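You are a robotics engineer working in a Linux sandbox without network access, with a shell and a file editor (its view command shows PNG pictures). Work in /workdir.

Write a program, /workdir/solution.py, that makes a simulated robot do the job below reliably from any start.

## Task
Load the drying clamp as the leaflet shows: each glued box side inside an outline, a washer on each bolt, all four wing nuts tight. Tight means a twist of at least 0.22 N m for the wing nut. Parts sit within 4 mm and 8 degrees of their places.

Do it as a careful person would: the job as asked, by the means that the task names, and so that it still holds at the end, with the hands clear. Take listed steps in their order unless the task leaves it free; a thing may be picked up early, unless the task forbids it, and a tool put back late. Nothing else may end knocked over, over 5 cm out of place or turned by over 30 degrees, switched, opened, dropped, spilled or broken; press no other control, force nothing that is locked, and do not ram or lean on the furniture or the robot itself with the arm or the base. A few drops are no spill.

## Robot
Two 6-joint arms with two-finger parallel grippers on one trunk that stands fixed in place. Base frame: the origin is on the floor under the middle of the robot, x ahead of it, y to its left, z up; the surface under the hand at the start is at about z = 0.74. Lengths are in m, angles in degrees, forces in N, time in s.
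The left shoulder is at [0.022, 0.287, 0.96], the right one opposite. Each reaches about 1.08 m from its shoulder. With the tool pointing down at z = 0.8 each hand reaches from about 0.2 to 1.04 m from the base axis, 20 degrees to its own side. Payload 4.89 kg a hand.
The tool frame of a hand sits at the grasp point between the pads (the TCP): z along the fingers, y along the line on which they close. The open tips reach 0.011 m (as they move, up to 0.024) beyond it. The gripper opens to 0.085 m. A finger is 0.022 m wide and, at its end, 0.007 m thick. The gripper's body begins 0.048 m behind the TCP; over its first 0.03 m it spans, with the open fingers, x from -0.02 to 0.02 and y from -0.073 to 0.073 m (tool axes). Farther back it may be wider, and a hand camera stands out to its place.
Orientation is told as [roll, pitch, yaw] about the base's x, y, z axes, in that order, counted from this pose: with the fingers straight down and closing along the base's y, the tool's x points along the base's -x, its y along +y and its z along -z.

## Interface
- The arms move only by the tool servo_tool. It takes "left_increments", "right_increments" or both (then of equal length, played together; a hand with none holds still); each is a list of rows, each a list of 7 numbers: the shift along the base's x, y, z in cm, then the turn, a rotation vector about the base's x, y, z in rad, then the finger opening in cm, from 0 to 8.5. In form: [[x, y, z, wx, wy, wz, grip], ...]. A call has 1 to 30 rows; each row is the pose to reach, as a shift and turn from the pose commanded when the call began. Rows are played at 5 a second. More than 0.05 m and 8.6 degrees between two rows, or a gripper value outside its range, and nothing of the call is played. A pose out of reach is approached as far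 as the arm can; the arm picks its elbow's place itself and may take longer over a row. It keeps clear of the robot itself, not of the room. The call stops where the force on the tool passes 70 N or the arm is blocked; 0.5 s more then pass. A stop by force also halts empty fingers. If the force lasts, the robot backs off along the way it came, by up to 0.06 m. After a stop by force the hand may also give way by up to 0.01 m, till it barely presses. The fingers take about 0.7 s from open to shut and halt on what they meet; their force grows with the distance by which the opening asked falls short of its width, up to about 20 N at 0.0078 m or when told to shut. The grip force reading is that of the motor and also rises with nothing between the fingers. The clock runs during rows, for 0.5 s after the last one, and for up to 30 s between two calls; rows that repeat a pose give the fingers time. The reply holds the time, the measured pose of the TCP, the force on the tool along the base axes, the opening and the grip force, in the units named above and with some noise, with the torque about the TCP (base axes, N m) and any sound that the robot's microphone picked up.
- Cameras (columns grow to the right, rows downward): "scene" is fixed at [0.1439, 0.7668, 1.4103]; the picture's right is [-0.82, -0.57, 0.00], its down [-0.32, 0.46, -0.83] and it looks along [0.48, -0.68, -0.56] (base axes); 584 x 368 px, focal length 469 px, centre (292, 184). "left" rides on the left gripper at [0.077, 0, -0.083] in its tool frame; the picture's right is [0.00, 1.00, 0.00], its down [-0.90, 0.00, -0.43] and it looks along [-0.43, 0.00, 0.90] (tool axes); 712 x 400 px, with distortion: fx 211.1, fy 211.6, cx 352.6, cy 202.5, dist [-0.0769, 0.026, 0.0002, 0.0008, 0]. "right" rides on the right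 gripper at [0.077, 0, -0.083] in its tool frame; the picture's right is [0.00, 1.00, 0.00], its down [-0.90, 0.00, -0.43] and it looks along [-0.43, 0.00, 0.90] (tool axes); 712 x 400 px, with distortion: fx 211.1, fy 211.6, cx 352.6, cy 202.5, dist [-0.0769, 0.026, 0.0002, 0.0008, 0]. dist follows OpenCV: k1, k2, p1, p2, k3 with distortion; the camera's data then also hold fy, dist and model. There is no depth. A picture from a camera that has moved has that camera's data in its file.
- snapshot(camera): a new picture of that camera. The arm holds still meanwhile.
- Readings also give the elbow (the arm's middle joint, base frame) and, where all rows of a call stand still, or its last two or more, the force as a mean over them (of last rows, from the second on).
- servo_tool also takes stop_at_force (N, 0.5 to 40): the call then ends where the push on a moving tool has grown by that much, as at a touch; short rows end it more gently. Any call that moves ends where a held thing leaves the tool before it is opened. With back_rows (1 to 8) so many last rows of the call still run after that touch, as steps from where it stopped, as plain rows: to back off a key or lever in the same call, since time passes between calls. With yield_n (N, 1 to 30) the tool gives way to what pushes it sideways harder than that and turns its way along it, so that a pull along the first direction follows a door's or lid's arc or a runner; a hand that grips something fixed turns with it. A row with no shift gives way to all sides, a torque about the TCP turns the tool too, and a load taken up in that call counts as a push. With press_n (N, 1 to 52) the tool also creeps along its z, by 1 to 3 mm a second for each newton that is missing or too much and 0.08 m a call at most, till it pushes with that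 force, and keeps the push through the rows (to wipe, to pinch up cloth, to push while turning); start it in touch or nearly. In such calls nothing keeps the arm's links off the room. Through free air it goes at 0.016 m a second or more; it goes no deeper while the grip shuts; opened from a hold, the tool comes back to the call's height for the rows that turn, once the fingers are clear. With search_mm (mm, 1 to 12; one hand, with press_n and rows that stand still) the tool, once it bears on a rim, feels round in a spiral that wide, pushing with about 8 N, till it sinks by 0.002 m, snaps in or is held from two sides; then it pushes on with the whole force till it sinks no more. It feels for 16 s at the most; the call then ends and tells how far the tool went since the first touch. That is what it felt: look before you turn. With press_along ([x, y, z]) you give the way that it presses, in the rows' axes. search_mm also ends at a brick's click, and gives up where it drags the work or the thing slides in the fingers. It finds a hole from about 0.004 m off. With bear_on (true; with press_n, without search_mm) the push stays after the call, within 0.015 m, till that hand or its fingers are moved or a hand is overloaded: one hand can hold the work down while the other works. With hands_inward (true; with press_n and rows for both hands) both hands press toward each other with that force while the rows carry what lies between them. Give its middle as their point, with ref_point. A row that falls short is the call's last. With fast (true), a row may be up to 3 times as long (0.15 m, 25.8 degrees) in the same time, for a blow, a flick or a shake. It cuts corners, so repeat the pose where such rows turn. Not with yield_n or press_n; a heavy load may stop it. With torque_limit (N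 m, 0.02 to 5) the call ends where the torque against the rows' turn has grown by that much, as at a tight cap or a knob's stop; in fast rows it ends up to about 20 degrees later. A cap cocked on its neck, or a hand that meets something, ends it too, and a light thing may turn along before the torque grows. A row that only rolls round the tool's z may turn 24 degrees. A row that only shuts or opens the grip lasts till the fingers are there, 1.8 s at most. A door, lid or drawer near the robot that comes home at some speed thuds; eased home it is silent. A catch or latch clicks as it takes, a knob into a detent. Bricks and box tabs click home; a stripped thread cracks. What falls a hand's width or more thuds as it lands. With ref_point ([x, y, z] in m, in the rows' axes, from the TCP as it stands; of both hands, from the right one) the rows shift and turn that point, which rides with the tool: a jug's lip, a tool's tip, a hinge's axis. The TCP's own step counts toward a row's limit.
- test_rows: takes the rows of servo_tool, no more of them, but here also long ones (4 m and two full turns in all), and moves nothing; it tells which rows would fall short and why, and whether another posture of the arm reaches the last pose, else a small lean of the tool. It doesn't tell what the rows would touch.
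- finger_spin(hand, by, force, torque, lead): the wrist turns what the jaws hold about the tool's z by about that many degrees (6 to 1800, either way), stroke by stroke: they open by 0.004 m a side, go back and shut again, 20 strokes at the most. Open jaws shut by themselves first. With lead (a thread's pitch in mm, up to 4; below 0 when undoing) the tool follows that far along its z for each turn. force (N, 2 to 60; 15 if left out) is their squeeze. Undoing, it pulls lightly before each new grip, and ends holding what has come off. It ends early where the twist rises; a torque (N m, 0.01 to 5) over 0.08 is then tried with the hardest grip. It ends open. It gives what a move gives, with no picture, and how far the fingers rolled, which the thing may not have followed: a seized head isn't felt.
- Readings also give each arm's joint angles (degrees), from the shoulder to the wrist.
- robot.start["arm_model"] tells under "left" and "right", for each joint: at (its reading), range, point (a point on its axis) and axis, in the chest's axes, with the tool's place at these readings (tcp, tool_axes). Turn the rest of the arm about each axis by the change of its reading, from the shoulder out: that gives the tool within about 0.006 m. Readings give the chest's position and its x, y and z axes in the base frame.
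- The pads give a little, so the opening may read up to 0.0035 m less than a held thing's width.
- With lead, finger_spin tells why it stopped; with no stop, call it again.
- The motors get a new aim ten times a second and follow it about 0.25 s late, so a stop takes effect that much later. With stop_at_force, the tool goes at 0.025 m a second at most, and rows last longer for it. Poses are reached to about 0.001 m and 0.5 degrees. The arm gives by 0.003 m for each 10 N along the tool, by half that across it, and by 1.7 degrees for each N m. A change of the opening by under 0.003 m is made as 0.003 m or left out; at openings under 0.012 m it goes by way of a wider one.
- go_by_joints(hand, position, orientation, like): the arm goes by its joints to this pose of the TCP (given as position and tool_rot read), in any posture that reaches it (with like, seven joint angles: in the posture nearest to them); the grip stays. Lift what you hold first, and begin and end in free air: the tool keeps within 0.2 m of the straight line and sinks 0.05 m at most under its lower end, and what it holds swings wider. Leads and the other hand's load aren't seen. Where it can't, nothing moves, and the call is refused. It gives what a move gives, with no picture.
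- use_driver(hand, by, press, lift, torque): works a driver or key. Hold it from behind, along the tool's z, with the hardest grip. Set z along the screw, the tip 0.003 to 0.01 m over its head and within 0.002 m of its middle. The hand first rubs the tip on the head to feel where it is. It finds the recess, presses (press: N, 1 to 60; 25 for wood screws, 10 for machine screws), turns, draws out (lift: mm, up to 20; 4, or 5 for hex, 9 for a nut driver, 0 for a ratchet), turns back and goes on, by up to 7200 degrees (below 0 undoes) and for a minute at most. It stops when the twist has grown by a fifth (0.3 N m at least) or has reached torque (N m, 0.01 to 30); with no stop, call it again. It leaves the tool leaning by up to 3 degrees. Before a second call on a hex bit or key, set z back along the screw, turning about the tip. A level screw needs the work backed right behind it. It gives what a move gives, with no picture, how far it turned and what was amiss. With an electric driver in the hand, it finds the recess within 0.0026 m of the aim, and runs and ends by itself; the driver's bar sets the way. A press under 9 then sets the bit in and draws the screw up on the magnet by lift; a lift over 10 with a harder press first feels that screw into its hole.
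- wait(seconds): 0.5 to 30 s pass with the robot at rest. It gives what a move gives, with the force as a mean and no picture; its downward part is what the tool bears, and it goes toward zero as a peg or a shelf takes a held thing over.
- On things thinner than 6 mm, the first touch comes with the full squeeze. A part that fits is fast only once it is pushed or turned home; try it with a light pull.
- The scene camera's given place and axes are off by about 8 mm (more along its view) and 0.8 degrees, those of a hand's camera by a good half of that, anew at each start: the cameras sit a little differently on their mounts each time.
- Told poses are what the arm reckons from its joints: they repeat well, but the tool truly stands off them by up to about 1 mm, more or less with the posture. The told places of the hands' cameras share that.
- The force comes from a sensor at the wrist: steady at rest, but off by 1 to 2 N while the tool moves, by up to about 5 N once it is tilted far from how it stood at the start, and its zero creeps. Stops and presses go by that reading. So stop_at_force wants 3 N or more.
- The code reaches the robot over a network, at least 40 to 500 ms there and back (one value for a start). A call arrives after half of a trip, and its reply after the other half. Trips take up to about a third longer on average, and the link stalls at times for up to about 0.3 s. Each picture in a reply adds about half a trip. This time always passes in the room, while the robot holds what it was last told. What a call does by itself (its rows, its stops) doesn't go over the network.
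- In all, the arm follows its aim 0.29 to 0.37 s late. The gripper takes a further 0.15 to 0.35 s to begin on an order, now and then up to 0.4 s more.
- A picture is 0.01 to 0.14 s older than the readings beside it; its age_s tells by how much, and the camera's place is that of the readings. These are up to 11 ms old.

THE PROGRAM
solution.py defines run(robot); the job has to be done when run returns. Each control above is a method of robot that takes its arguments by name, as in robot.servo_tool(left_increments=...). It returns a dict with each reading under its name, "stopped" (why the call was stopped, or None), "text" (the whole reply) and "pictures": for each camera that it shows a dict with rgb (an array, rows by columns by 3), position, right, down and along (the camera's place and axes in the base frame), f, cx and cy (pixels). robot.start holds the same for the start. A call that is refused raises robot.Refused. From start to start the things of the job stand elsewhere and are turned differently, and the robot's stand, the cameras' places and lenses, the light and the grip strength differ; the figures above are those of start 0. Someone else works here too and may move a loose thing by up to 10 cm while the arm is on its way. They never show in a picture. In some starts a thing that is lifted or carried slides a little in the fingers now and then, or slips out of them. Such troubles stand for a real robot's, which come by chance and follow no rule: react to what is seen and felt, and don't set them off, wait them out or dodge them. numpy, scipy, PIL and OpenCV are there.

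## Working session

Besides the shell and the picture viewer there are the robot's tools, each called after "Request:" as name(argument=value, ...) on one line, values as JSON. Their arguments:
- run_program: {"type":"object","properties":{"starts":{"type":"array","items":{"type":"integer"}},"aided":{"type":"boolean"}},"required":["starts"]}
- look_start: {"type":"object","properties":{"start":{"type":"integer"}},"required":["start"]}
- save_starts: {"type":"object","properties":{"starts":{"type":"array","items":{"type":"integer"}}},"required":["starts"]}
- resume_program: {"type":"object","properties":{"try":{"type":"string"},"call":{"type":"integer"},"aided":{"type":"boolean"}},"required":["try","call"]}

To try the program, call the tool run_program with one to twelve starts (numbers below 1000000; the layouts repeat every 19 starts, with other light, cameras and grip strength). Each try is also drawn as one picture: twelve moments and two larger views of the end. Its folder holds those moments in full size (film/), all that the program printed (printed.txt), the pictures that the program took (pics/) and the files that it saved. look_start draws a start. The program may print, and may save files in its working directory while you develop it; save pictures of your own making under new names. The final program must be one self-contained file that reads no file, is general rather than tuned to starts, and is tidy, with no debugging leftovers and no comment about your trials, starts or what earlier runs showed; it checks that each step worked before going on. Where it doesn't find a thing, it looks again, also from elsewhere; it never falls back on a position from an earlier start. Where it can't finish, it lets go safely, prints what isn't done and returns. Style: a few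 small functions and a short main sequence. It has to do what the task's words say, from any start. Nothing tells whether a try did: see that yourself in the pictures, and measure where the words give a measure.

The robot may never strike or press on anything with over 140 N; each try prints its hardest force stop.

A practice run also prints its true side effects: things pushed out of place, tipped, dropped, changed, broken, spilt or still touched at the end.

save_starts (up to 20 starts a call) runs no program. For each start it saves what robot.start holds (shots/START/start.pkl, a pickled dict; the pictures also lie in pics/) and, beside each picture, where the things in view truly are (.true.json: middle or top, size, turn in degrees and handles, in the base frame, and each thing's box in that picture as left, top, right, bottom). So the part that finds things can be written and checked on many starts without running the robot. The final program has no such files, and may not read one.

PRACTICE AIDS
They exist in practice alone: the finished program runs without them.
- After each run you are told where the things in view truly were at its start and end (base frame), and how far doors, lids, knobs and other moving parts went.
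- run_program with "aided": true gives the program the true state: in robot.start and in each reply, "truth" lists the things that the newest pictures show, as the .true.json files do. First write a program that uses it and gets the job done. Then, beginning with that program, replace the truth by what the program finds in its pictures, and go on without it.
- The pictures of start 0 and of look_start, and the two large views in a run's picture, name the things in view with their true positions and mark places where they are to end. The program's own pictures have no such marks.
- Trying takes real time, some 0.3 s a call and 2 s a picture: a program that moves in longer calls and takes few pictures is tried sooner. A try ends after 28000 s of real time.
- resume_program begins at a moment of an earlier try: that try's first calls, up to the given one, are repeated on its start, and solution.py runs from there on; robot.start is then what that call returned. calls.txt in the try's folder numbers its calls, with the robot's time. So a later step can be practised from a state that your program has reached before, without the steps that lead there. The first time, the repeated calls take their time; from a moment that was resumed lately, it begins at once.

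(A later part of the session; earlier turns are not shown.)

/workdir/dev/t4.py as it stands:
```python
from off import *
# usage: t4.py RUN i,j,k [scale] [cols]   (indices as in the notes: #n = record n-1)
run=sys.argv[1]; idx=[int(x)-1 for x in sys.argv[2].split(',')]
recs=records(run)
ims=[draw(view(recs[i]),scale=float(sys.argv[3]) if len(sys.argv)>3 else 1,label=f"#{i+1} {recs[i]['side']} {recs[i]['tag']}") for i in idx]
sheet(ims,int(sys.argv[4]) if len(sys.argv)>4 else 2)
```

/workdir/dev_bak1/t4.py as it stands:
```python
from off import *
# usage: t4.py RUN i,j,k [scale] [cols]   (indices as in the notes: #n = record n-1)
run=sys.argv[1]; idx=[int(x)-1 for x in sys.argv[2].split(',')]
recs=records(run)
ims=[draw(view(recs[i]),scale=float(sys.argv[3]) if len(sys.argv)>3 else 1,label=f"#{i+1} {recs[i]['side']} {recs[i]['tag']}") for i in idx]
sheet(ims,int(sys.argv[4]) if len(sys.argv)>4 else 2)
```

```bash
cd /workdir/runs; for s in 37 38 42 46 48; do echo == $s; awk '/plan .* washer/{p=1} /wing nut|on bolt/{p=0} p' 019_start$s/log.txt | grep -v "confirm\|saved\|clamp 0" | awk '/ rim /{n++; last=$0; next} {if(n){print "   rim x" n, last; n=0} print}' | cut -c1-130 | sed 's/washer //'; done
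```

```text
== 37
#65 plan right [1.003, -0.342, 0.754] [6.1, 6.1, 6.1, 6.1] 12
#67 picked short -2.481 width 24.1 [-0.4, -1.6, 0.8]
#68 hold [0.59, 0.6, 0.59, 0.62] 0.833 [0.3, -3.7, -2.5, -5.0, -0.1, -0.0] 24.1
   rim x14 #68 rim [1.761, -0.386] -3.792 [0.4, -0.5, 1.3] [0.1, -0.03, 0.05]
Mishap: the doesn't go over the bolts.
#73 found [1.002, -0.34, 0.754] 90 0 0.733 False
#73 found [0.948, -0.34, 0.754] 90 0 0.677 False
#73 found [0.948, -0.392, 0.753] 90 0 0.669 False
#73 found [1.003, -0.393, 0.753] 90 0 0.668 False
#73 plan right [1.002, -0.34, 0.754] [6.1, 6.1, 6.1, 6.1] 12
#75 picked short -1.78 width 24.1 [-0.5, -1.0, 0.8]
#76 hold [0.58, 0.58, 0.59, 0.58] 0.818 [0.2, -0.1, -0.3, -0.5, -0.1, -0.0] 24.1
#76 over [0.0, 0.0] [0.0, -1.1, 0.1]
#76 put 4.176 [-0.8, -1.1, 2.3]
#77 lies 0.635 1.0 [-0.9, 0.1, -0.4, -0.0, -0.0, -0.0]
#77 plan right [0.948, -0.34, 0.754] [0.1, 0.1, 3.1] 0
#79 picked short -2.429 width 24.1 [-1.2, -0.7, 0.5]
#80 hold [0.55, 0.58, 0.61, 0.62] 0.788 [0.0, -2.2, -3.0, -5.2, -0.0, 0.1] 24.1
   rim x8 #80 rim [-0.609, -1.174] -3.856 [-0.4, -1.4, 0.7] [0.15, -0.03, 0.03]
#80 over [1.328, 0.486] [1.7, -1.3, 1.0]
#80 put 0.014 [0.8, -1.8, 0.9]
#81 lies 0.651 1.0 [0.1, 0.1, -0.7, 0.1, -0.0, -0.0]
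#81 plan right [0.948, -0.392, 0.753] [0.1, 3.1] 0
#83 picked short -1.944 width 24.1 [-0.2, -0.6, 0.2]
#84 hold [0.7, 0.68, 0.7, 0.72] 0.788 [0.1, -1.1, 0.3, -2.4, 0.1, -0.0] 22.9
   rim x2 #84 rim [-0.369, 0.338] -1.894 [-0.6, -0.3, 0.7] [0.02, -0.06, 0.04]
#84 over [0.062, -0.704] [0.3, -0.3, 0.6]
#84 put 2.838 [-0.3, -0.7, 1.6]
#85 lies 0.779 1.0 [0.0, 0.3, -0.0, -0.2, -0.0, -0.0]
#85 plan right [1.003, -0.393, 0.753] [3.1] 6
#87 picked short -2.426 width 24.1 [-0.2, -0.1, 0.6]
#88 hold [0.66, 0.68, 0.67, 0.68] 0.788 [0.1, -0.1, -0.3, -0.6, -0.0, 0.0] 24.1
#88 over [0.0, 0.0] [-0.1, -0.4, 0.0]
#88 put 3.709 [0.2, -0.4, 1.5]
#89 lies 0.761 1.0 [0.5, -0.4, -0.1, -0.1, 0.0, -0.0]
== 38
#64 plan right [0.802, -0.34, 0.753] [0.1, 0.1, 0.2, 0.1] 0
#66 picked short -2.414 width 24.0 [0.0, -0.3, 0.3]
#67 hold [0.61, 0.61, 0.6, 0.62] 0.833 [0.3, -0.3, 0.1, -1.9, -0.2, 0.0] 24.0
#67 over [0.0, 0.0] [0.0, 0.0, 0.9]
#67 put 3.297 [-0.5, -0.4, 1.7]
#68 lies 0.831 1.0 [0.1, -0.2, 0.6, -0.1, -0.0, -0.0]
#68 plan right [0.747, -0.34, 0.753] [0.1, 0.1, 0.2] 0
#70 picked short -1.535 width 24.0 [0.0, 0.3, 0.8]
#71 hold [0.69, 0.66, 0.61, 0.69] 0.833 [0.6, -0.9, 0.2, -0.4, 0.0, 0.0] 24.0
#71 over [0.0, 0.0] [0.2, 0.4, 0.3]
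#71 put 2.71 [0.4, -0.1, 1.2]
#72 lies 0.863 1.0 [-0.5, -0.2, 1.0, -0.1, 0.0, 0.0]
#72 plan right [0.803, -0.392, 0.753] [0.1, 0.2] 0
#74 picked short -2.214 width 24.0 [0.3, 0.0, 0.8]
#75 hold [0.6, 0.62, 0.62, 0.64] 0.833 [0.4, -2.5, -2.8, -4.5, -0.2, -0.2] 24.0
   rim x6 #75 rim [0.943, -0.6] -3.986 [0.2, -0.2, 0.6] [0.04, 0.01, -0.01]
#75 over [-0.318, 1.183] [0.0, 0.5, -0.4]
#75 put 0.752 [0.0, 0.2, 1.2]
#76 lies 0.813 1.0 [-0.2, 0.2, 1.0, -0.1, -0.0, -0.0]
#76 plan right [0.747, -0.392, 0.753] [0.2] 0
#78 picked short -1.51 width 24.0 [0.0, 0.1, 0.0]
#79 hold [0.67, 0.65, 0.59, 0.66] 0.833 [0.5, -1.2, 0.5, -1.6, 0.1, -0.0] 24.0
#79 over [0.0, 0.0] [-0.1, 0.0, -0.3]
#79 put 3.014 [0.1, -0.2, 1.0]
#80 lies 0.859 1.0 [-0.5, -0.1, 0.8, -0.1, -0.0, -0.0]
== 42
#71 plan right [0.803, -0.341, 0.755] [0.1, 0.2, 0.1, 0.1] 0
#73 picked short -1.964 width 24.0 [0.3, 0.2, -0.7]
#74 hold [0.57, 0.59, 0.56, 0.57] 0.859 [-0.4, 0.2, 0.1, -0.6, -0.1, -0.0] 24.0
#74 over [0.0, 0.0] [0.4, 0.1, -1.0]
#74 put 3.006 [0.2, 0.0, 0.4]
#75 lies 0.798 1.0 [-0.4, -0.3, -0.2, -0.1, 0.0, -0.0]
#75 plan right [0.748, -0.341, 0.755] [0.1, 0.2, 0.1] 0
#77 picked short -1.587 width 24.0 [0.4, 0.5, -0.8]
#78 hold [0.55, 0.55, 0.54, 0.55] 0.859 [-0.3, 0.4, 0.1, -0.7, 0.1, 0.0] 24.0
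#78 over [0.0, 0.0] [-0.1, 0.3, -0.7]
#78 put 2.617 [0.3, 0.5, 0.4]
#79 lies 0.774 1.0 [-0.6, -0.2, -0.3, -0.0, 0.0, 0.0]
#79 plan right [0.803, -0.393, 0.755] [0.2, 0.1] 0
#81 picked short -1.724 width 24.0 [0.4, 0.1, -0.6]
#82 hold [0.61, 0.6, 0.58, 0.6] 0.812 [-0.2, -0.2, 0.2, -0.8, 0.2, 0.0] 24.0
#82 over [0.0, 0.0] [0.1, 0.2, -0.7]
#82 put 2.388 [0.8, 0.4, 1.3]
#83 lies 0.833 1.0 [0.4, -0.3, -0.1, -0.1, 0.0, 0.0]
#83 plan right [0.748, -0.393, 0.755] [0.2] 0
#85 picked short -1.885 width 24.0 [0.6, 0.6, -0.6]
#86 hold [0.54, 0.52, 0.53, 0.52] 0.859 [-0.6, -0.6, 0.3, -0.6, -0.1, -0.0] 24.0
#86 over [0.0, 0.0] [0.2, 0.8, 0.2]
#86 put 2.498 [0.8, 0.3, 0.9]
#87 lies 0.831 1.0 [0.5, -0.2, -0.2, -0.1, 0.0, 0.0]
== 46
#71 plan right [0.903, -0.34, 0.753] [6.1, 6.1, 6.1, 6.1] 12
#73 picked short -2.291 width 24.1 [0.3, 0.1, -0.5]
#74 hold [0.69, 0.69, 0.63, 0.71] 0.859 [-0.6, 0.9, 0.3, -2.7, -0.0, 0.0] 24.1
#74 over [0.0, 0.0] [0.6, -1.2, 0.3]
#74 put 5.458 [0.4, -0.1, 1.0]
#75 lies 0.635 1.0 [-0.3, -0.2, 0.1, -0.0, 0.1, 0.0]
#75 plan right [0.848, -0.339, 0.753] [0.1, 0.1, 0.1] 0
#77 picked short -1.085 width 24.1 [0.1, -0.4, -0.7]
#78 hold [0.56, 0.56, 0.56, 0.63] 0.859 [0.5, -3.3, -3.9, -10.9, 0.2, -0.0] 24.1
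#78 over [0.0, 0.0] [1.0, 0.1, 0.8]
#78 put 7.128 [0.7, -0.1, 0.0]
#79 hold [0.7, 0.66, 0.54, 0.71] 0.859 [0.1, 1.0, 1.1, -3.5, 0.1, -0.0] 24.1
Mishap: the doesn't go down to its place.
#84 found [0.904, -0.392, 0.753] 90 1 0.778 False
#84 found [0.848, -0.392, 0.753] 90 1 0.749 False
#84 found [0.849, -0.339, 0.753] 90 0 0.738 False
#84 plan right [0.849, -0.339, 0.753] [0.1, 0.1, 0.1] 0
#86 picked short -1.64 width 24.1 [0.9, -0.3, -1.0]
#87 hold [0.55, 0.55, 0.52, 0.62] 0.766 [0.3, -3.4, -3.4, -10.7, 0.2, -0.1] 23.1
#87 over [0.0, 0.0] [0.7, 0.2, -0.9]
#87 put 6.041 [0.3, 0.3, -0.4]
#88 lies 0.611 1.0 [0.5, 1.0, -0.5, 0.1, -0.2, 0.0]
#88 plan right [0.904, -0.392, 0.753] [0.1, 0.1] 0
#90 picked short -2.203 width 24.1 [0.6, 0.2, -0.2]
#91 hold [0.63, 0.63, 0.6, 0.66] 0.758 [0.7, -1.6, 0.2, -1.3, 0.1, -0.0] 23.1
   rim x1 #91 rim [0.0, 0.0] -3.532 [1.6, 0.4, -1.6] [-0.04, 0.06, -0.01]
#91 over [-0.369, 0.338] [2.3, -1.1, -0.8]
#91 put 3.089 [0.5, 0.2, 0.3]
#92 lies 0.774 1.0 [0.3, 0.3, -0.3, -0.1, -0.0, -0.0]
#92 plan right [0.848, -0.392, 0.753] [0.1] 0
#94 picked short -1.854 width 24.1 [0.6, 0.2, 0.1]
#95 hold [0.61, 0.62, 0.62, 0.65] 0.859 [0.4, -2.1, -2.9, -5.8, 0.4, -0.2] 24.1
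   rim x11 #95 rim [0.671, -1.432] -6.156 [0.6, 0.8, -0.5] [-0.1, 0.07, 0.01]
#95 over [0.496, 1.583] [0.3, 0.4, 1.7]
#95 put 7.959 [0.4, 0.1, 0.2]
#96 hold [0.69, 0.66, 0.58, 0.72] 0.844 [0.5, -0.2, 0.9, -3.7, 0.0, -0.0] 24.1
Mishap: the doesn't go down to its place.
#101 found [0.848, -0.391, 0.753] 90 1 0.771 False
#101 plan right [0.848, -0.391, 0.753] [0.1] 0
#103 picked short -1.712 width 24.1 [0.1, 0.1, -0.6]
#104 hold [0.61, 0.61, 0.58, 0.63] 0.833 [0.6, -0.6, 0.0, -1.3, 0.4, 0.0] 24.1
   rim x1 #104 rim [0.0, 0.0] -1.84 [0.8, -0.1, -1.1] [-0.1, 0.0, -0.01]
#104 over [-0.369, 0.338] [0.2, -0.7, -0.5]
#104 put 2.345 [0.1, -0.1, 0.7]
#105 lies 0.788 1.0 [-0.3, 0.1, -0.2, -0.1, -0.0, 0.0]
== 48
#79 plan right [0.803, -0.341, 0.754] [0.1, 0.2, 0.1, 0.1] 0
#81 picked short -1.694 width 24.0 [-0.3, -0.8, 0.7]
#82 hold [0.6, 0.62, 0.61, 0.71] 0.828 [-0.1, -3.1, -4.1, -16.4, 0.0, 0.1] 24.0
   rim x3 #82 rim [0.062, -0.704] -4.871 [0.5, -1.0, 0.1] [0.11, 0.08, 0.0]
#82 over [0.527, 0.687] [0.4, -0.7, 1.0]
#82 put 6.838 [0.2, -0.8, 0.4]
#83 lies 0.427 1.0 [0.0, 1.4, -0.4, 0.0, 0.0, 0.0]
#83 plan right [0.748, -0.34, 0.754] [0.1, 0.2, 0.1] 0
#85 picked short -1.499 width 24.0 [0.4, -0.8, 0.0]
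#86 hold [0.61, 0.61, 0.6, 0.61] 0.803 [-0.2, -0.5, 0.3, -0.6, 0.0, -0.0] 24.0
#86 over [0.0, 0.0] [0.4, -0.7, 0.2]
#86 put 2.431 [0.8, -0.4, 1.4]
#87 lies 0.786 1.0 [0.7, -0.2, -0.3, -0.0, 0.0, -0.0]
#87 plan right [0.803, -0.393, 0.753] [0.2, 0.1] 0
#89 picked short -2.272 width 24.0 [0.7, -1.0, 0.6]
#90 hold [0.64, 0.64, 0.65, 0.65] 0.788 [-0.1, -0.6, 0.2, -1.7, 0.1, 0.0] 24.0
#90 over [0.0, 0.0] [0.8, -0.6, 0.2]
#90 put 3.101 [1.0, -0.7, 0.8]
#91 lies 0.812 1.0 [-0.0, 0.5, -0.3, -0.1, 0.0, 0.0]
#91 plan right [0.747, -0.393, 0.754] [0.2] 0
#93 picked short -2.154 width 24.0 [0.6, -0.7, 0.2]
#94 hold [0.6, 0.61, 0.61, 0.62] 0.788 [-0.2, -0.4, -0.0, -1.0, 0.1, -0.0] 24.0
#94 over [0.0, 0.0] [0.3, -0.3, 0.3]
#94 put 2.852 [0.9, -0.8, 0.4]
#95 lies 0.789 1.0 [0.6, -0.4, -0.4, -0.0, 0.0, -0.0]
```

```bash
cd /workdir/dev; cat t24.py; python3 t24.py 019_start43:88 019_start43:92 019_start43:96 019_start43:105
```

```text
from off import *
ims=[]
for a in sys.argv[1:]:
    run,i=a.split(':'); R=records(run); r=R[int(i)-1]; v=view(r)
    ims.append(draw(v,[],scale=3,crop=(carry(r['tool'],[0,0,0.028]),55),label=a))
sheet(ims,4)
```

View /workdir/v/a.png

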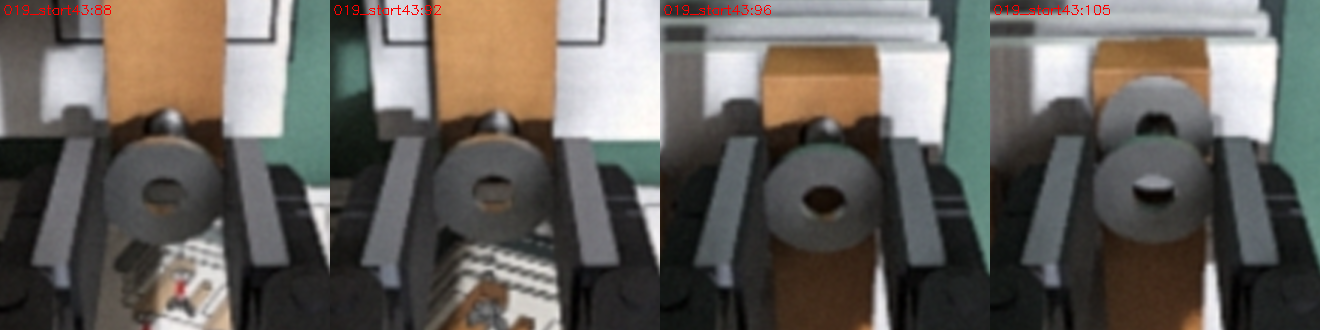

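```bash
cd /workdir/runs; awk '/plan .* wing nut|on bolt/{p=1} p' 019_start42/log.txt | grep -v "saved\|clamp 0\|stroke False" | cut -c1-200 | sed 's/wing nut/nut/' | head -120
```

```text
#89 on bolt? [0.16, 0.21, 0.19, 0.22, 0.2, 0.18, 0.2, 0.17, 0.18] [1.713, 3.934, -1.581] 47.277
#89 plan left nut [0.561, 0.221, 0.745] [4.6] 0
#90 confirm nut 0.521 0.521 1.0 [0.2, 0.3, 0.9, 1.4, -0.4, 0.1] 0.746
#91 confirm nut 0.483 0.446 1.0 [0.1, 0.0, 0.4, 1.1, -0.5, 0.1] 0.746
#91 picked nut short 0.012 width 4.1 [-1.3, 0.0, -0.6]
#92 touch -2.652 [-1.5, 0.2, -0.1]
   [call 482 stopped: stopped in row 2 (left hand): it sank and bears again, or is held from two sides; the commanded pose is now th]
#92 searched [-0.433, 0.253] -2.695 [0.3, -0.5, -0.2]
#94 on bolt? [0.19, 0.17, 0.18, 0.26, 0.22, 0.22, 0.19, 0.19, 0.2] [2.115, 3.826, 2.852] 46.942
#94 plan left nut [0.588, 0.144, 0.746] [19.1, 8.1] 0
#95 confirm nut 0.631 0.631 1.0 [-0.2, -0.9, 0.5, -4.2, 2.6, -0.7] 0.746
#96 confirm nut 0.555 0.5 1.0 [0.1, 0.6, 0.2, 3.7, -0.7, 0.9] 0.746
#96 picked nut short 0.094 width 38.9 [-0.9, 0.3, -0.2]
#97 hold nut [0.64, 0.63, 0.59, 0.64] 0.922 [0.7, 1.2, 0.6, 1.4, 0.9, 1.0] 38.9
#97 stood 0.946 2.0 89.097 [0.6, -0.4, 0.2]
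#99 stands [(False, [0.439, 0.205, 0.737], 0.61)] [0.435, 0.198, 0.748]
#99 plan left nut [0.439, 0.205, 0.737] [19.1, 11.8] 5
#100 confirm nut 0.674 0.674 1.0 [0.1, 0.3, 0.9, -0.4, 0.1, 0.1] 0.738
#101 confirm nut 0.591 0.523 1.0 [0.1, 0.3, -0.2, 1.5, -0.7, -0.0] 0.738
#101 picked nut short -0.342 width 38.9 [0.7, -1.4, -0.7]
#102 hold nut [0.64, 0.63, 0.61, 0.64] 0.962 [-1.1, -0.1, 0.4, -2.1, 0.3, -1.1] 38.9
#102 stood 0.915 2.0 88.987 [-0.3, -0.3, -0.8]
#104 stands [(False, [0.436, 0.195, 0.741], 0.64)] [0.435, 0.198, 0.748]
#104 plan left nut [0.436, 0.195, 0.741] [19.1, 1.6] 0
#105 confirm nut 0.742 0.742 1.0 [-0.1, 1.5, -0.2, 6.7, 0.4, -1.3] 0.741
#106 confirm nut 0.616 0.503 1.0 [0.2, -0.2, -0.9, -1.5, 0.6, -1.0] 0.74
#106 picked nut short 0.913 width 38.9 [-0.2, -0.6, -0.5]
#107 hold nut [0.63, 0.6, 0.54, 0.64] 0.962 [0.4, -1.4, 1.4, -5.1, 0.1, 0.5] 38.9
#107 stood 0.744 70.0 15.027 [0.2, -1.0, -2.1]
#109 stands [(True, [0.436, 0.2, 0.741], 0.54)] [0.435, 0.198, 0.75]
#109 plan left nut [0.436, 0.2, 0.741] [4.5] 0
#110 confirm nut 0.516 0.516 1.0 [0.0, 0.3, 1.3, -0.2, 0.7, 1.0] 0.742
#111 confirm nut 0.496 0.49 1.0 [0.1, 0.2, -0.5, 0.1, -0.8, -0.4] 0.741
#111 picked nut short 0.229 width 4.1 [-0.3, -0.1, -0.5]
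#112 touch 0.432 [-1.0, 0.0, -0.9]
   [call 601 stopped: stopped in row 2 (left hand): it sank and bears again, or is held from two sides; the commanded pose is now th]
#112 searched [-0.928, -0.25] -1.924 [0.8, -1.1, -0.3]
#114 on bolt? [0.17, 0.15, 0.21, 0.22, 0.17, 0.21, 0.23, 0.19, 0.17] [0.793, 3.792, -1.157] 124.591
#114 plan left nut [0.631, 0.126, 0.738] [19.1] 0
#115 confirm nut 0.717 0.717 1.0 [-0.2, -0.6, -0.0, -3.2, 0.7, -0.1] 0.738
#116 confirm nut 0.583 0.47 1.0 [-0.0, 0.3, -0.1, 1.7, -0.1, -0.1] 0.738
Mishap: the fingers met something beside a nut.
#121 found nut [0.631, 0.126, 0.738] -156 27 0.695 True
#125 on clamp nut [47.833, 51.151, 83.881] 0.645
#125 on clamp nut [-47.411, -51.248, 83.247] 0.572
#132 on bolt? [0.16, 0.18, 0.17, 0.26, 0.2, 0.18, 0.2, 0.2, 0.18] [3.236, 3.625, 0.547] 51.125
#132 plan left nut [0.631, 0.126, 0.738] [49.1] 5
#133 confirm nut 0.715 0.715 1.0 [-0.2, -0.8, -0.5, -2.5, 1.7, 0.1] 0.738
#134 confirm nut 0.613 0.522 1.0 [-0.1, 0.5, 0.4, 1.6, -0.1, 0.2] 0.738
Mishap: the fingers met something beside a nut.
#139 found nut [0.631, 0.126, 0.738] -156 28 0.663 True
#143 on clamp nut [47.848, 51.174, 83.975] 0.647
#143 on clamp nut [-47.313, -50.988, 83.386] 0.56
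#150 on bolt? [0.15, 0.19, 0.19, 0.18, 0.19, 0.17, 0.2, 0.2, 0.16] [-2.815, 3.368, -0.166] 135.299
#150 plan left nut [0.631, 0.126, 0.738] [81.6] 5
#151 confirm nut 0.724 0.724 1.0 [-0.3, -1.1, -0.1, -4.0, 1.8, 0.2] 0.738
#152 confirm nut 0.574 0.452 1.0 [-0.1, 0.6, 0.4, 2.1, 0.8, -0.8] 0.738
Mishap: the fingers met something beside a nut.
#157 found nut [0.541, 0.164, 0.745] 125 1 0.67 True
#157 found nut [0.631, 0.126, 0.738] -156 26 0.642 True
#159 on bolt? [0.18, 0.18, 0.26, 0.24, 0.18, 0.17, 0.2, 0.19, 0.17] [3.066, 3.458, 0.35] 45.599
#159 plan left nut [0.541, 0.164, 0.745] [2.3, 109.4] 0
#160 confirm nut 0.672 0.672 1.0 [-0.1, 1.8, -0.2, 7.9, 0.4, 0.4] 0.745
#161 confirm nut 0.549 0.487 1.0 [-0.4, -0.7, 0.4, -3.6, 0.5, 0.2] 0.746
#161 picked nut short -0.449 width 38.9 [0.5, -0.3, -0.5]
#162 hold nut [0.76, 0.75, 0.73, 0.76] 0.962 [-0.2, -1.5, 0.5, -5.0, 0.1, -0.4] 38.9
#162 stood 2.435 70.0 14.79 [0.2, -0.1, -1.8]
#164 stands [(True, [0.437, 0.201, 0.741], 0.53)] [0.435, 0.198, 0.75]
#164 plan left nut [0.437, 0.201, 0.741] [4.5] 0
#165 confirm nut 0.595 0.595 1.0 [-0.2, -0.1, 1.2, -1.5, 1.6, 0.3] 0.742
#166 confirm nut 0.541 0.502 1.0 [-0.0, 0.3, -0.5, -0.2, -0.5, 0.1] 0.741
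#166 picked nut short 0.402 width 4.1 [0.1, -0.4, -0.2]
#167 touch -1.742 [-2.6, -0.3, -1.0]
   [call 794 stopped: stopped in row 2 (left hand): it sank and bears again, or is held from two sides; the commanded pose is now th]
#167 searched [-0.802, -0.192] -2.244 [0.5, -0.8, -0.5]
#169 on bolt? [0.16, 0.21, 0.21, 0.26, 0.2, 0.21, 0.24, 0.19, 0.19] [2.111, 3.891, -1.94] 61.371
#169 plan left nut [0.631, 0.126, 0.738] [109.4] 5
#170 confirm nut 0.696 0.696 1.0 [-0.1, -0.6, 0.2, -2.4, 1.6, -0.2] 0.738
#171 confirm nut 0.579 0.486 1.0 [-0.4, 0.5, 0.3, 2.1, 1.2, 0.6] 0.738
Mishap: the fingers met something beside a nut.
#176 found nut [0.631, 0.127, 0.739] -154 26 0.707 True
#178 on bolt? [0.17, 0.17, 0.19, 0.18, 0.22, 0.22, 0.22, 0.19, 0.19] [0.759, 4.306, 3.517] 122.109
#178 plan left nut [0.631, 0.127, 0.739] [141.4] 5
#179 confirm nut 0.722 0.722 1.0 [-0.0, -0.5, -0.5, -1.3, 0.5, -1.1] 0.738
#180 confirm nut 0.611 0.512 1.0 [-0.1, 0.2, 0.0, 1.2, -0.0, 0.5] 0.739
#180 picked nut short 0.724 width 27.1 [0.8, 1.5, 4.0]
Mishap: the fingers missed a nut.
#185 found nut [0.64, 0.126, 0.738] -172 27 0.663 True
#187 on bolt? [0.13, 0.21, 0.21, 0.24, 0.23, 0.2, 0.24, 0.19, 0.19] [0.813, 4.386, 1.745] 123.905
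#187 plan left nut [0.64, 0.126, 0.738] [156.8] 5
#188 confirm nut 0.655 0.655 1.0 [-0.2, -0.6, 0.3, -3.0, 1.4, -0.1] 0.738
#189 confirm nut 0.586 0.534 1.0 [-0.1, 0.3, -0.5, 1.8, -0.1, 0.3] 0.738
#189 picked nut short 0.368 width 38.9 [-1.1, 0.5, 1.4]
#190 hold nut [0.67, 0.67, 0.65, 0.68] 0.97 [-1.1, -0.8, 0.1, 0.3, -0.7, -0.1] 38.9
#190 stood 0.904 6.0 89.219 [-0.5, -0.9, 0.1]
#192 stands [(False, [0.437, 0.196, 0.739], 0.7)] [0.435, 0.198, 0.748]
#192 plan left nut [0.437, 0.196, 0.739] [1.6] 0
#193 confirm nut 0.744 0.744 1.0 [-0.2, -0.1, 0.3, -0.0, 0.4, -1.0] 0.739
#194 confirm nut 0.589 0.516 1.0 [0.3, -0.8, 0.6, -4.2, -1.4, -0.3] 0.74
#194 picked nut short 0.503 width 38.9 [-0.2, -0.2, 0.7]
#195 hold nut [0.67, 0.65, 0.61, 0.66] 0.947 [0.8, -1.7, 1.2, -3.8, 0.0, 0.6] 38.9
#195 stood 0.436 70.0 16.612 [-0.3, -0.8, -2.1]
#197 stands [(True, [0.435, 0.201, 0.739], 0.53)] [0.435, 0.198, 0.75]
#197 plan left nut [0.435, 0.201, 0.739] [4.5] 0
#198 confirm nut 0.551 0.551 1.0 [-0.1, -0.2, 0.7, -0.6, 0.9, -1.3] 0.74
#199 confirm nut 0.546 0.549 1.0 [-0.1, -0.1, 0.6, -1.3, -0.4, 1.0] 0.74
#199 picked nut short 0.312 width 4.1 [0.1, -0.9, 0.6]
#200 touch -2.452 [-1.1, -0.6, -0.1]
   [call 941 stopped: stopped in row 2 (left hand): it sank and bears again, or is held from two sides; the commanded pose is now th]
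#200 searched [-0.64, 0.147] -2.548 [-1.2, -0.6, 0.1]
#201 stroke True 23 4.1 [46.7, 52.3, 73.2] [-0.6, -0.9, -1.3] -0.12
#202 stroke True 65 4.1 [-48.5, -49.5, 73.7] [-1.2, -1.2, -0.6] -0.12
#203 stroke True 24 4.1 [-48.3, 52.1, 73.2] [-1.0, -0.6, 0.0] -0.1
#204 stroke True 115 4.1 [48.2, -49.5, 73.5] [-0.8, -0.2, -0.1] -0.12
#205 stroke True 51 4.1 [47.2, 52.9, 73.0] [-0.4, -0.8, 0.7] -0.28
#206 stroke True 2 4.1 [-48.5, -48.8, 73.3] [-0.2, 0.2, -0.4] 0.21
#207 stroke True 25 4.1 [-48.7, 52.3, 72.8] [-1.4, 0.9, 1.7] -0.2
#208 stroke True 2 4.1 [48.1, -49.2, 73.3] [-0.5, -0.6, -0.2] -0.05
#209 stroke True 2 4.1 [47.4, 52.9, 73.0] [0.5, 0.2, 0.5] -0.28
#210 stroke True 1 4.1 [-48.6, -48.9, 73.3] [0.0, 0.0, 0.5] 0.19
```

```bash
cd /workdir/runs; for s in 37 38 42 46; do echo == $s; awk '/stack 15 4/{p=1} p' 019_start$s/log.txt | grep -v "saved\|clamp 0" | sed 's/on bolt? \[[^]]*\]/seen/' | cut -c1-230; done
```

```text
== 37
#130 stroke False 179 4.1 [48.6, 52.4, 74.6] [-1.5, -0.4, 0.5] 0.06
#130 stroke False 180 4.1 [49.2, 53.0, 73.9] [-0.1, 0.0, 0.3] 0.06
#130 stroke False 180 4.1 [49.4, 52.7, 73.3] [0.0, -0.2, 0.6] 0.08
#130 stroke True 20 4.1 [49.4, 52.6, 73.2] [-0.4, 0.5, 0.1] -0.09
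#131 stroke False 179 4.1 [-48.9, -50.9, 74.6] [-0.7, -0.9, 0.3] 0.08
#131 stroke False 180 4.1 [-48.6, -50.4, 73.9] [-0.6, -1.1, 0.4] 0.13
#131 stroke True 78 4.1 [-48.6, -49.8, 73.7] [-0.7, 0.5, 0.5] -0.09
#132 stroke False 179 4.1 [-46.7, 52.3, 74.6] [-1.2, 0.4, 1.0] 0.05
#132 stroke False 181 4.1 [-47.5, 53.0, 73.9] [-0.7, 0.1, 0.0] 0.02
#132 stroke False 180 4.1 [-47.6, 53.5, 73.3] [-0.8, 0.3, 0.4] 0.09
#132 stroke True 4 4.1 [-47.7, 53.4, 73.3] [-0.1, 0.6, 0.5] -0.09
#133 stroke False 180 4.1 [48.0, -50.4, 74.6] [-0.8, 0.2, 0.6] 0.03
#133 stroke False 179 4.1 [48.4, -50.6, 73.9] [0.5, 0.6, 0.4] 0.05
#133 stroke True 112 4.1 [48.5, -50.9, 73.5] [-0.5, 0.2, 0.0] -0.11
#134 stroke True 39 4.1 [49.0, 52.2, 73.1] [0.6, -0.3, 0.3] -0.09
#135 stroke False 80 4.1 [-48.4, -49.8, 73.4] [-0.3, -1.0, -0.2] 0.27
#135 stroke True 23 4.3 [-48.1, -50.1, 73.3] [-0.1, -0.6, -0.3] 0.31
#136 stroke False 81 4.1 [-47.2, 53.8, 73.0] [-4.6, 3.3, 1.5] 0.17
#136 stroke True 23 4.1 [-47.1, 53.8, 72.9] [0.7, 0.7, 1.0] -0.21
#137 stroke False 68 4.3 [48.2, -50.6, 73.3] [-2.5, -1.9, 1.0] 0.28
#137 stroke True 3 4.3 [48.4, -50.2, 73.3] [0.2, 0.3, 0.8] -0.29
#138 stroke True 8 4.1 [49.1, 52.3, 73.1] [-0.4, -0.5, 0.5] 0.0
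#139 stroke True 1 4.3 [-48.0, -50.2, 73.3] [-0.3, -0.7, 0.0] 0.22
#140 stroke True 1 4.1 [-47.1, 53.8, 72.9] [-0.5, 0.5, 1.1] -0.29
#141 stroke True 2 4.3 [48.4, -50.1, 73.3] [-0.1, -0.4, 0.7] -0.28
#143 seen [0.3, 1.593, 0.197] 4.878
#145 seen [-0.272, 1.65, -0.31] 105.029
#147 seen [0.184, 1.492, -1.897] 135.363
#149 seen [-0.032, 1.748, 0.825] 68.523
#149 all done; profile follows
#151 seen [0.413, 1.47, -0.067] 5.075
#151 tracked [49.1, 52.3, 73.1] 4.246 seen 5.075
#152 profile 0 [(0.0, -0.05), (1.1, 0.24), (2.6, 0.29), (3.9, 0.25), (5.9, 0.26), (7.4, 0.27), (9.1, 0.28), (10.3, 0.29), (11.9, 0.27), (13.4, 0.31), (15.0, 0.32), (16.1, 0.33)] 0.004
#154 seen [-0.192, 1.804, -0.73] 104.969
#154 tracked [-48.0, -50.2, 73.3] 103.964 seen 104.969
#155 profile 2 [(0.0, -0.03), (0.8, 0.29), (2.2, 0.65)] 0.005
#157 seen [0.422, 1.98, 0.548] 135.41
#157 tracked [-47.1, 53.8, 72.9] 135.377 seen 135.41
#158 profile 1 [(0.0, -0.06), (1.2, 0.23), (2.9, 0.42)] 0.004
#160 seen [0.013, 1.894, 0.933] 68.633
#160 tracked [48.4, -50.1, 73.3] 69.294 seen 68.633
#161 profile 3 [(0.0, 0.08), (1.0, 0.26), (2.8, 0.32), (4.5, 0.28), (6.0, 0.28), (7.4, 0.28), (8.9, 0.27), (10.4, 0.3), (11.9, 0.31), (13.3, 0.31), (14.8, 0.33), (16.3, 0.31)] 0.004
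The clamp is loaded and its four wing nuts are tight.
== 38
#130 stroke False 180 4.0 [47.8, 52.6, 74.5] [-2.7, 0.2, -0.3] 0.03
#130 stroke False 180 4.0 [47.3, 52.9, 73.9] [-1.1, 0.2, -0.9] 0.03
#130 stroke False 180 4.0 [47.3, 53.2, 73.3] [-0.9, -0.2, -0.3] 0.04
#130 stroke True 120 4.0 [47.2, 53.1, 72.9] [-1.2, 0.3, -0.6] -0.1
#131 stroke False 179 4.0 [-48.4, -49.1, 74.6] [-1.0, -0.3, -0.5] 0.07
#131 stroke True 102 4.0 [-48.6, -48.8, 74.2] [-1.3, 0.4, -0.6] -0.09
#132 stroke False 180 4.0 [-48.8, 53.3, 74.5] [1.6, 1.1, 0.0] 0.04
#132 stroke False 180 4.0 [-48.4, 53.4, 73.9] [-1.0, -0.3, -0.3] 0.06
#132 stroke True 20 4.0 [-48.4, 53.3, 73.9] [-1.1, 0.2, -0.5] -0.1
#133 stroke False 181 4.0 [47.4, -49.1, 74.5] [-4.8, -0.2, -0.5] 0.04
#133 stroke False 180 4.0 [47.2, -49.2, 73.9] [-2.4, 0.2, -0.8] 0.04
#133 stroke False 180 4.0 [47.1, -48.9, 73.3] [-1.0, 0.1, 0.0] 0.05
#133 stroke True 32 4.0 [46.9, -48.8, 73.2] [-0.7, -0.2, -0.3] -0.12
#134 stroke True 5 4.0 [47.2, 53.1, 72.9] [-1.2, -0.2, -0.8] -0.12
#135 stroke False 78 4.0 [-48.7, -48.9, 73.9] [-1.5, -0.3, -0.2] 0.19
#135 stroke True 22 4.0 [-48.8, -48.9, 73.9] [-1.4, -0.3, -0.3] 0.01
#136 stroke True 37 4.0 [-48.5, 53.4, 73.7] [-1.4, -0.3, 0.0] 0.01
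#137 stroke True 71 4.0 [47.0, -49.0, 72.9] [-0.8, 0.5, 0.0] -0.17
#138 stroke True 2 4.0 [47.0, 52.9, 72.9] [-1.7, 0.1, -0.3] -0.32
#139 stroke True 19 4.0 [-48.8, -48.7, 73.8] [-0.2, -0.4, -0.3] 0.01
#140 stroke True 1 4.0 [-48.5, 53.4, 73.7] [-1.7, 0.3, 0.7] -0.2
#141 stroke True 3 4.0 [47.0, -48.9, 72.9] [-0.3, -0.8, -0.2] -0.24
#143 seen [-1.235, 0.6, -2.032] 34.259
#145 seen [-0.84, 0.838, -1.95] 110.825
#147 seen [-1.149, 0.719, -0.92] 99.868
#149 seen [-1.022, 0.521, -2.938] 48.089
#149 all done; profile follows
#151 seen [-1.14, 0.571, -1.902] 34.252
#151 tracked [47.0, 52.9, 72.9] 34.743 seen 34.252
#152 profile 0 [(0.0, 0.04), (0.9, 0.34), (2.7, 0.47)] 0.005
#154 seen [-0.848, 0.805, -1.453] 110.831
#154 tracked [-48.8, -48.7, 73.8] 110.596 seen 110.831
#155 profile 2 [(0.0, -0.03), (0.9, 0.21), (2.5, 0.28), (3.8, 0.3), (5.6, 0.32), (7.2, 0.35), (8.8, 0.33), (10.3, 0.33), (11.7, 0.36), (13.1, 0.38)] 0.004
#157 seen [-1.136, 0.872, -2.241] 99.984
#157 tracked [-48.5, 53.4, 73.7] 99.95 seen 99.984
#158 profile 1 [(0.0, -0.09), (1.1, 0.25), (3.0, 0.39)] 0.004
#160 seen [-1.402, 0.762, -1.952] 48.299
#160 tracked [47.0, -48.9, 72.9] 48.333 seen 48.299
#161 profile 3 [(0.0, -0.06), (1.1, 0.25), (3.1, 0.3), (4.5, 0.29), (6.0, 0.31), (7.6, 0.33), (9.1, 0.36), (10.5, 0.4)] 0.004
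The clamp is loaded and its four wing nuts are tight.
== 42
#201 stroke False 179 4.1 [47.5, 52.4, 74.6] [-3.7, -0.5, -0.1] 0.01
#201 stroke False 180 4.1 [47.1, 52.2, 73.9] [-0.5, -1.1, -0.8] 0.02
#201 stroke False 180 4.1 [46.7, 52.3, 73.3] [-0.5, -0.5, -0.3] 0.05
#201 stroke True 23 4.1 [46.7, 52.3, 73.2] [-0.6, -0.9, -1.3] -0.12
#202 stroke False 180 4.1 [-47.9, -49.9, 74.5] [0.0, 0.0, -0.4] 0.02
#202 stroke False 179 4.1 [-48.3, -49.3, 73.9] [-0.7, -0.5, -0.3] 0.04
#202 stroke True 65 4.1 [-48.5, -49.5, 73.7] [-1.2, -1.2, -0.6] -0.12
#203 stroke False 180 4.1 [-48.4, 52.7, 74.5] [2.6, -0.1, -1.0] 0.04
#203 stroke False 180 4.1 [-47.5, 51.7, 73.9] [2.9, -0.5, -0.7] 0.03
#203 stroke False 179 4.1 [-48.4, 51.9, 73.3] [-3.9, -0.8, -0.7] 0.08
#203 stroke True 24 4.1 [-48.3, 52.1, 73.2] [-1.0, -0.6, 0.0] -0.1
#204 stroke False 180 4.1 [47.6, -49.5, 74.6] [-0.8, -0.2, 3.2] 0.02
#204 stroke False 180 4.1 [48.1, -49.8, 73.9] [-0.1, -0.5, -0.4] 0.03
#204 stroke True 115 4.1 [48.2, -49.5, 73.5] [-0.8, -0.2, -0.1] -0.12
#205 stroke True 51 4.1 [47.2, 52.9, 73.0] [-0.4, -0.8, 0.7] -0.28
#206 stroke False 80 4.1 [-48.6, -49.3, 73.4] [-0.2, -0.5, 0.4] 0.19
#206 stroke False 34 4.1 [-48.8, -49.2, 73.3] [-3.9, 0.0, 0.3] 0.25
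#206 stroke True 2 4.1 [-48.5, -48.8, 73.3] [-0.2, 0.2, -0.4] 0.21
#207 stroke False 80 4.1 [-48.5, 52.2, 72.9] [-1.3, -0.4, 0.4] 0.2
#207 stroke True 25 4.1 [-48.7, 52.3, 72.8] [-1.4, 0.9, 1.7] -0.2
#208 stroke False 65 4.1 [48.0, -49.5, 73.3] [-3.9, 0.4, 1.5] 0.29
#208 stroke True 2 4.1 [48.1, -49.2, 73.3] [-0.5, -0.6, -0.2] -0.05
#209 stroke True 2 4.1 [47.4, 52.9, 73.0] [0.5, 0.2, 0.5] -0.28
#210 stroke True 1 4.1 [-48.6, -48.9, 73.3] [0.0, 0.0, 0.5] 0.19
#211 stroke True 2 4.1 [-48.7, 52.4, 72.8] [-0.3, 0.1, 0.2] -0.31
#212 stroke True 3 4.1 [48.0, -49.3, 73.3] [-0.2, -0.3, -0.5] -0.3
#214 seen [0.87, 0.756, 0.728] 175.757
#216 seen [0.468, 1.199, 1.185] 66.279
#218 seen [0.673, 0.849, -1.076] 112.698
#220 seen [0.564, 0.699, 0.763] 68.971
#220 all done; profile follows
#222 seen [0.8, 0.613, 0.218] -4.174
#222 tracked [47.4, 52.9, 73.0] 175.075 seen 175.826
#223 profile 0 [(0.0, -0.08), (0.9, 0.21), (2.9, 0.28), (4.4, 0.28), (6.0, 0.32), (7.2, 0.32), (8.8, 0.3), (10.3, 0.3), (11.9, 0.34), (13.2, 0.32), (14.6, 0.33), (16.2, 0.38)] 0.004
#225 seen [0.633, 0.958, 0.664] 66.425
#225 tracked [-48.6, -48.9, 73.3] 65.946 seen 66.425
#226 profile 2 [(0.0, 0.03), (0.7, 0.37)] 0.004
#228 seen [0.574, 0.895, -1.157] 112.739
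#228 tracked [-48.7, 52.4, 72.8] 112.769 seen 112.739
#229 profile 1 [(0.0, -0.04), (1.0, 0.33), (2.8, 0.41)] 0.004
#231 seen [0.536, 0.643, 0.755] 69.136
#231 tracked [48.0, -49.3, 73.3] 69.143 seen 69.136
#232 profile 3 [(0.0, 0.0), (0.8, 0.23), (2.5, 0.28), (3.9, 0.28), (5.2, 0.27), (7.4, 0.34), (9.0, 0.27), (10.3, 0.28), (12.0, 0.27), (13.5, 0.33), (14.9, 0.31), (16.4, 0.32)] 0.004
The clamp is loaded and its four wing nuts are tight.
== 46
#160 stroke False 180 3.8 [48.5, 50.3, 74.6] [-2.5, -2.7, -0.5] 0.04
#160 stroke False 180 3.8 [48.9, 50.3, 73.9] [-0.4, -0.7, 0.4] 0.03
#160 stroke False 181 3.8 [50.2, 50.1, 73.3] [0.2, -1.4, -0.2] 0.02
#160 stroke True 124 3.8 [49.8, 49.8, 72.9] [-0.3, -0.2, -0.4] -0.06
#161 stroke False 180 3.8 [-48.5, -49.6, 74.6] [0.1, 0.5, -0.3] 0.01
#161 stroke False 179 3.8 [-48.6, -49.5, 73.9] [-0.8, 0.8, -0.3] 0.02
#161 stroke False 180 3.8 [-48.2, -48.9, 73.3] [1.6, 1.1, -0.4] 0.06
#161 stroke True 85 3.8 [-48.0, -49.0, 73.0] [-0.5, -0.3, -0.4] -0.07
#162 stroke False 179 3.8 [-46.8, 51.1, 74.6] [-3.3, -1.8, -0.6] 0.03
#162 stroke False 180 3.8 [-47.2, 52.0, 73.9] [-1.1, -1.6, -0.6] 0.03
#162 stroke True 180 3.8 [-46.7, 51.7, 73.3] [-0.3, -0.6, -0.2] -0.07
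#163 stroke False 179 3.8 [48.7, -51.5, 74.6] [-1.0, -0.3, 0.8] 0.05
#163 stroke False 180 3.8 [48.8, -51.6, 73.9] [-0.7, 0.0, 0.3] 0.05
#163 stroke True 174 3.8 [48.3, -51.6, 73.3] [-1.5, -0.7, 0.3] -0.09
#164 stroke True 22 3.8 [49.5, 50.1, 72.8] [-0.5, -1.4, -0.2] -0.2
#165 stroke True 57 3.8 [-48.5, -49.1, 72.8] [-0.4, -0.3, -0.1] 0.2
#166 stroke False 80 3.8 [-46.5, 51.9, 73.0] [-4.1, 2.1, 0.5] 0.27
#166 stroke True 2 3.8 [-46.3, 51.8, 73.0] [-0.3, 0.4, 0.5] -0.27
#167 stroke True 74 3.8 [48.3, -51.5, 73.1] [0.0, 0.1, 0.6] -0.05
#168 stroke True 4 3.8 [49.4, 50.6, 72.8] [-0.3, -0.2, 0.2] -0.24
#169 stroke True -1 3.8 [-48.6, -49.0, 72.8] [-0.1, 0.4, -0.4] 0.18
#170 stroke True 2 3.8 [-46.6, 51.9, 73.0] [-0.3, -0.3, -0.5] -0.25
#171 stroke True 3 3.8 [48.6, -51.5, 73.1] [-0.6, 0.4, 0.8] -0.24
#173 seen [1.26, 0.899, 2.064] 100.577
#175 seen [-0.039, 2.302, 0.084] 144.242
#177 seen [1.356, 2.143, 1.388] 160.532
#179 seen [0.448, 1.604, 2.277] 2.574
#179 all done; profile follows
#181 seen [1.299, 1.161, 2.489] 100.676
#181 tracked [49.4, 50.6, 72.8] 100.25 seen 100.676
#182 profile 0 [(0.0, -0.02), (0.8, 0.26), (2.8, 0.24), (4.4, 0.28), (5.8, 0.28), (7.5, 0.31), (8.7, 0.28), (10.4, 0.29), (12.0, 0.33), (13.3, 0.34), (14.8, 0.32), (16.4, 0.33)] 0.004
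#184 seen [0.095, 1.896, -1.797] 143.846
#184 tracked [-48.6, -49.0, 72.8] 144.018 seen 143.846
#185 profile 2 [(0.0, 0.16), (0.6, 0.53)] 0.005
#187 seen [1.18, 2.063, 0.061] 160.667
#187 tracked [-46.6, 51.9, 73.0] 160.526 seen 160.667
#188 profile 1 [(0.0, 0.04), (1.0, 0.31), (2.8, 0.37)] 0.005
#190 seen [0.325, 1.114, 1.342] 2.528
#190 tracked [48.6, -51.5, 73.1] 2.801 seen 2.528
#191 profile 3 [(0.0, 0.13), (1.1, 0.24), (2.8, 0.47)] 0.005
The clamp is loaded and its four wing nuts are tight.
```

```bash
cd /workdir/runs; awk '/plan .* wing nut|on bolt/{p=1} p' 019_start48/log.txt | grep -v "saved\|clamp 0\|stroke False" | sed 's/on bolt? \[[^]]*\]/seen/' | cut -c1-150 | sed 's/wing nut/nut/' | head -50; grep -h -i "thud\|crack\|click\|sound" 019*/calls.txt | head -3; head -c 600 019_start42/calls.txt; cd ../dev; python3 t4.py 019_start42 115,116,180,189 1 2
```

```text
#97 seen [3.37, 3.761, 2.402] 54.177
#97 plan left nut [0.644, 0.23, 0.746] [17.8, 2.1, 1.7, 0.1] 0
#98 confirm nut 0.593 0.593 1.0 [-0.4, -0.5, 0.3, -6.9, 0.1, 0.5] 0.746
#99 confirm nut 0.554 0.525 1.0 [0.1, 0.0, 0.2, 1.0, 0.3, -0.3] 0.746
#99 picked nut short 0.492 width 38.7 [-0.2, -0.3, 1.0]
#100 hold nut [0.69, 0.68, 0.66, 0.69] 0.962 [-0.2, -0.6, 1.2, -0.2, -0.2, -0.1] 38.7
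#100 stood 0.486 70.0 19.724 [2.1, 2.6, -0.2]
#102 stands [(True, [0.44, 0.189, 0.741], 0.52)] [0.438, 0.187, 0.75]
#102 plan left nut [0.44, 0.189, 0.741] [4.5] 0
#103 confirm nut 0.566 0.566 1.0 [-0.2, -0.1, -0.0, -0.7, 0.4, 0.3] 0.741
#104 confirm nut 0.562 0.562 1.0 [-0.0, 0.2, 0.3, -0.6, -0.3, 0.3] 0.741
#104 picked nut short -0.748 width 4.0 [0.6, -0.5, 1.7]
#105 touch -1.792 [-1.2, 2.8, 2.7]
   [call 575 stopped: stopped in row 2 (left hand): it sank and bears again, or is held from two sides; the commanded pose is now th]
#105 searched [-0.64, 0.818] -1.902 [0.2, -0.5, 2.4]
#107 seen [-3.466, -0.628, 1.404] 46.649
#107 plan left nut [0.596, 0.172, 0.747] [19.3, 2.1, 1.7] 0
#108 confirm nut 0.603 0.603 1.0 [0.2, 1.9, -0.3, 7.8, 0.4, 0.9] 0.746
#109 confirm nut 0.519 0.506 1.0 [-0.1, -0.6, -0.4, -3.1, -0.8, -1.1] 0.746
#109 picked nut short 0.294 width 38.7 [0.1, -1.2, 1.9]
#110 hold nut [0.64, 0.63, 0.53, 0.63] 0.946 [1.1, -2.0, 1.7, -5.3, -0.1, 0.5] 38.7
#110 stood 1.547 70.0 14.712 [2.4, 1.6, 0.1]
#112 stands [(True, [0.438, 0.189, 0.74], 0.55)] [0.438, 0.187, 0.75]
#112 plan left nut [0.438, 0.189, 0.74] [4.5] 0
#113 confirm nut 0.592 0.592 1.0 [0.1, 0.2, 0.7, 1.0, 0.0, -0.1] 0.741
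#114 confirm nut 0.534 0.494 1.0 [-0.3, 0.1, 0.7, 0.0, -0.5, 0.1] 0.741
#114 picked nut short -0.012 width 4.0 [-0.1, -0.8, 1.6]
#115 touch -2.427 [0.5, -0.7, 2.2]
   [call 645 stopped: stopped in row 2 (left hand): it sank and bears again, or is held from two sides; the commanded pose is now th]
#115 searched [-0.705, 0.073] -2.413 [0.1, -0.9, 2.9]
#117 seen [2.825, 3.382, 0.96] 42.475
#117 plan left nut [0.649, 0.174, 0.746] [19.3, 2.1] 0
#118 confirm nut 0.53 0.53 1.0 [0.1, 1.1, 0.9, 6.0, 0.2, -1.2] 0.747
#119 confirm nut 0.519 0.554 1.0 [-0.1, -1.0, -1.3, -5.0, 0.6, 0.9] 0.746
#119 picked nut short 0.363 width 38.7 [0.5, -0.4, 1.8]
#120 hold nut [0.71, 0.7, 0.67, 0.72] 0.947 [-1.3, -0.7, 1.4, -3.4, 0.6, -1.2] 38.7
#120 stood 2.189 70.0 16.663 [2.4, 2.4, 1.1]
#122 stands [(True, [0.442, 0.19, 0.74], 0.56)] [0.438, 0.187, 0.75]
#122 plan left nut [0.442, 0.19, 0.74] [4.5] 0
#123 confirm nut 0.569 0.569 1.0 [-0.5, -0.6, -0.3, -3.4, 2.1, -0.3] 0.74
#124 confirm nut 0.552 0.532 1.0 [-0.1, -0.1, 0.6, -1.0, 0.0, -0.4] 0.741
#124 picked nut short 0.036 width 4.0 [0.7, -0.2, 1.5]
#125 touch -2.076 [0.7, 0.5, 1.6]
   [call 714 stopped: stopped in row 2 (left hand): it sank and bears again, or is held from two sides; the commanded pose is now th]
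#125 searched [-0.323, 1.286] -3.482 [1.2, -0.9, 1.0]
#127 seen [-0.887, -0.294, 8.255] 45.196
#127 plan left nut [0.646, 0.111, 0.739] [19.3] 20
#128 confirm nut 0.505 0.505 1.0 [0.1, -0.1, 0.3, -0.8, -1.2, -0.3] 0.739
#129 confirm nut 0.536 0.568 1.0 [0.0, 0.4, 0.5, 0.0, 0.7, -0.2] 0.74
Mishap: the fingers met something beside a nut.
1 2.0 s servo_tool
2 4.5 s servo_tool
3 4.6 s snapshot
4 12.8 s servo_tool
5 13.7 s servo_tool
6 13.8 s snapshot
7 17.4 s servo_tool
8 17.5 s snapshot
9 21.1 s servo_tool
10 21.2 s snapshot
11 24.8 s servo_tool
12 24.9 s snapshot
13 33.4 s servo_tool
14 38.4 s servo_tool
15 40.6 s servo_tool
16 42.6 s servo_tool
17 44.9 s servo_tool
18 49.0 s servo_tool
19 52.8 s servo_tool
20 52.9 s snapshot
21 60.0 s servo_tool
22 60.1 s snapshot
23 63.7 s servo_tool
24 63.8 s snapshot
25 67.4 s servo_tool
26 67.5 s snapshot
27 71.1 s servo_tool
28 71.2 s snapshot
29 82.3 s servo_tool
30 83.2 s servo_tool
31
```

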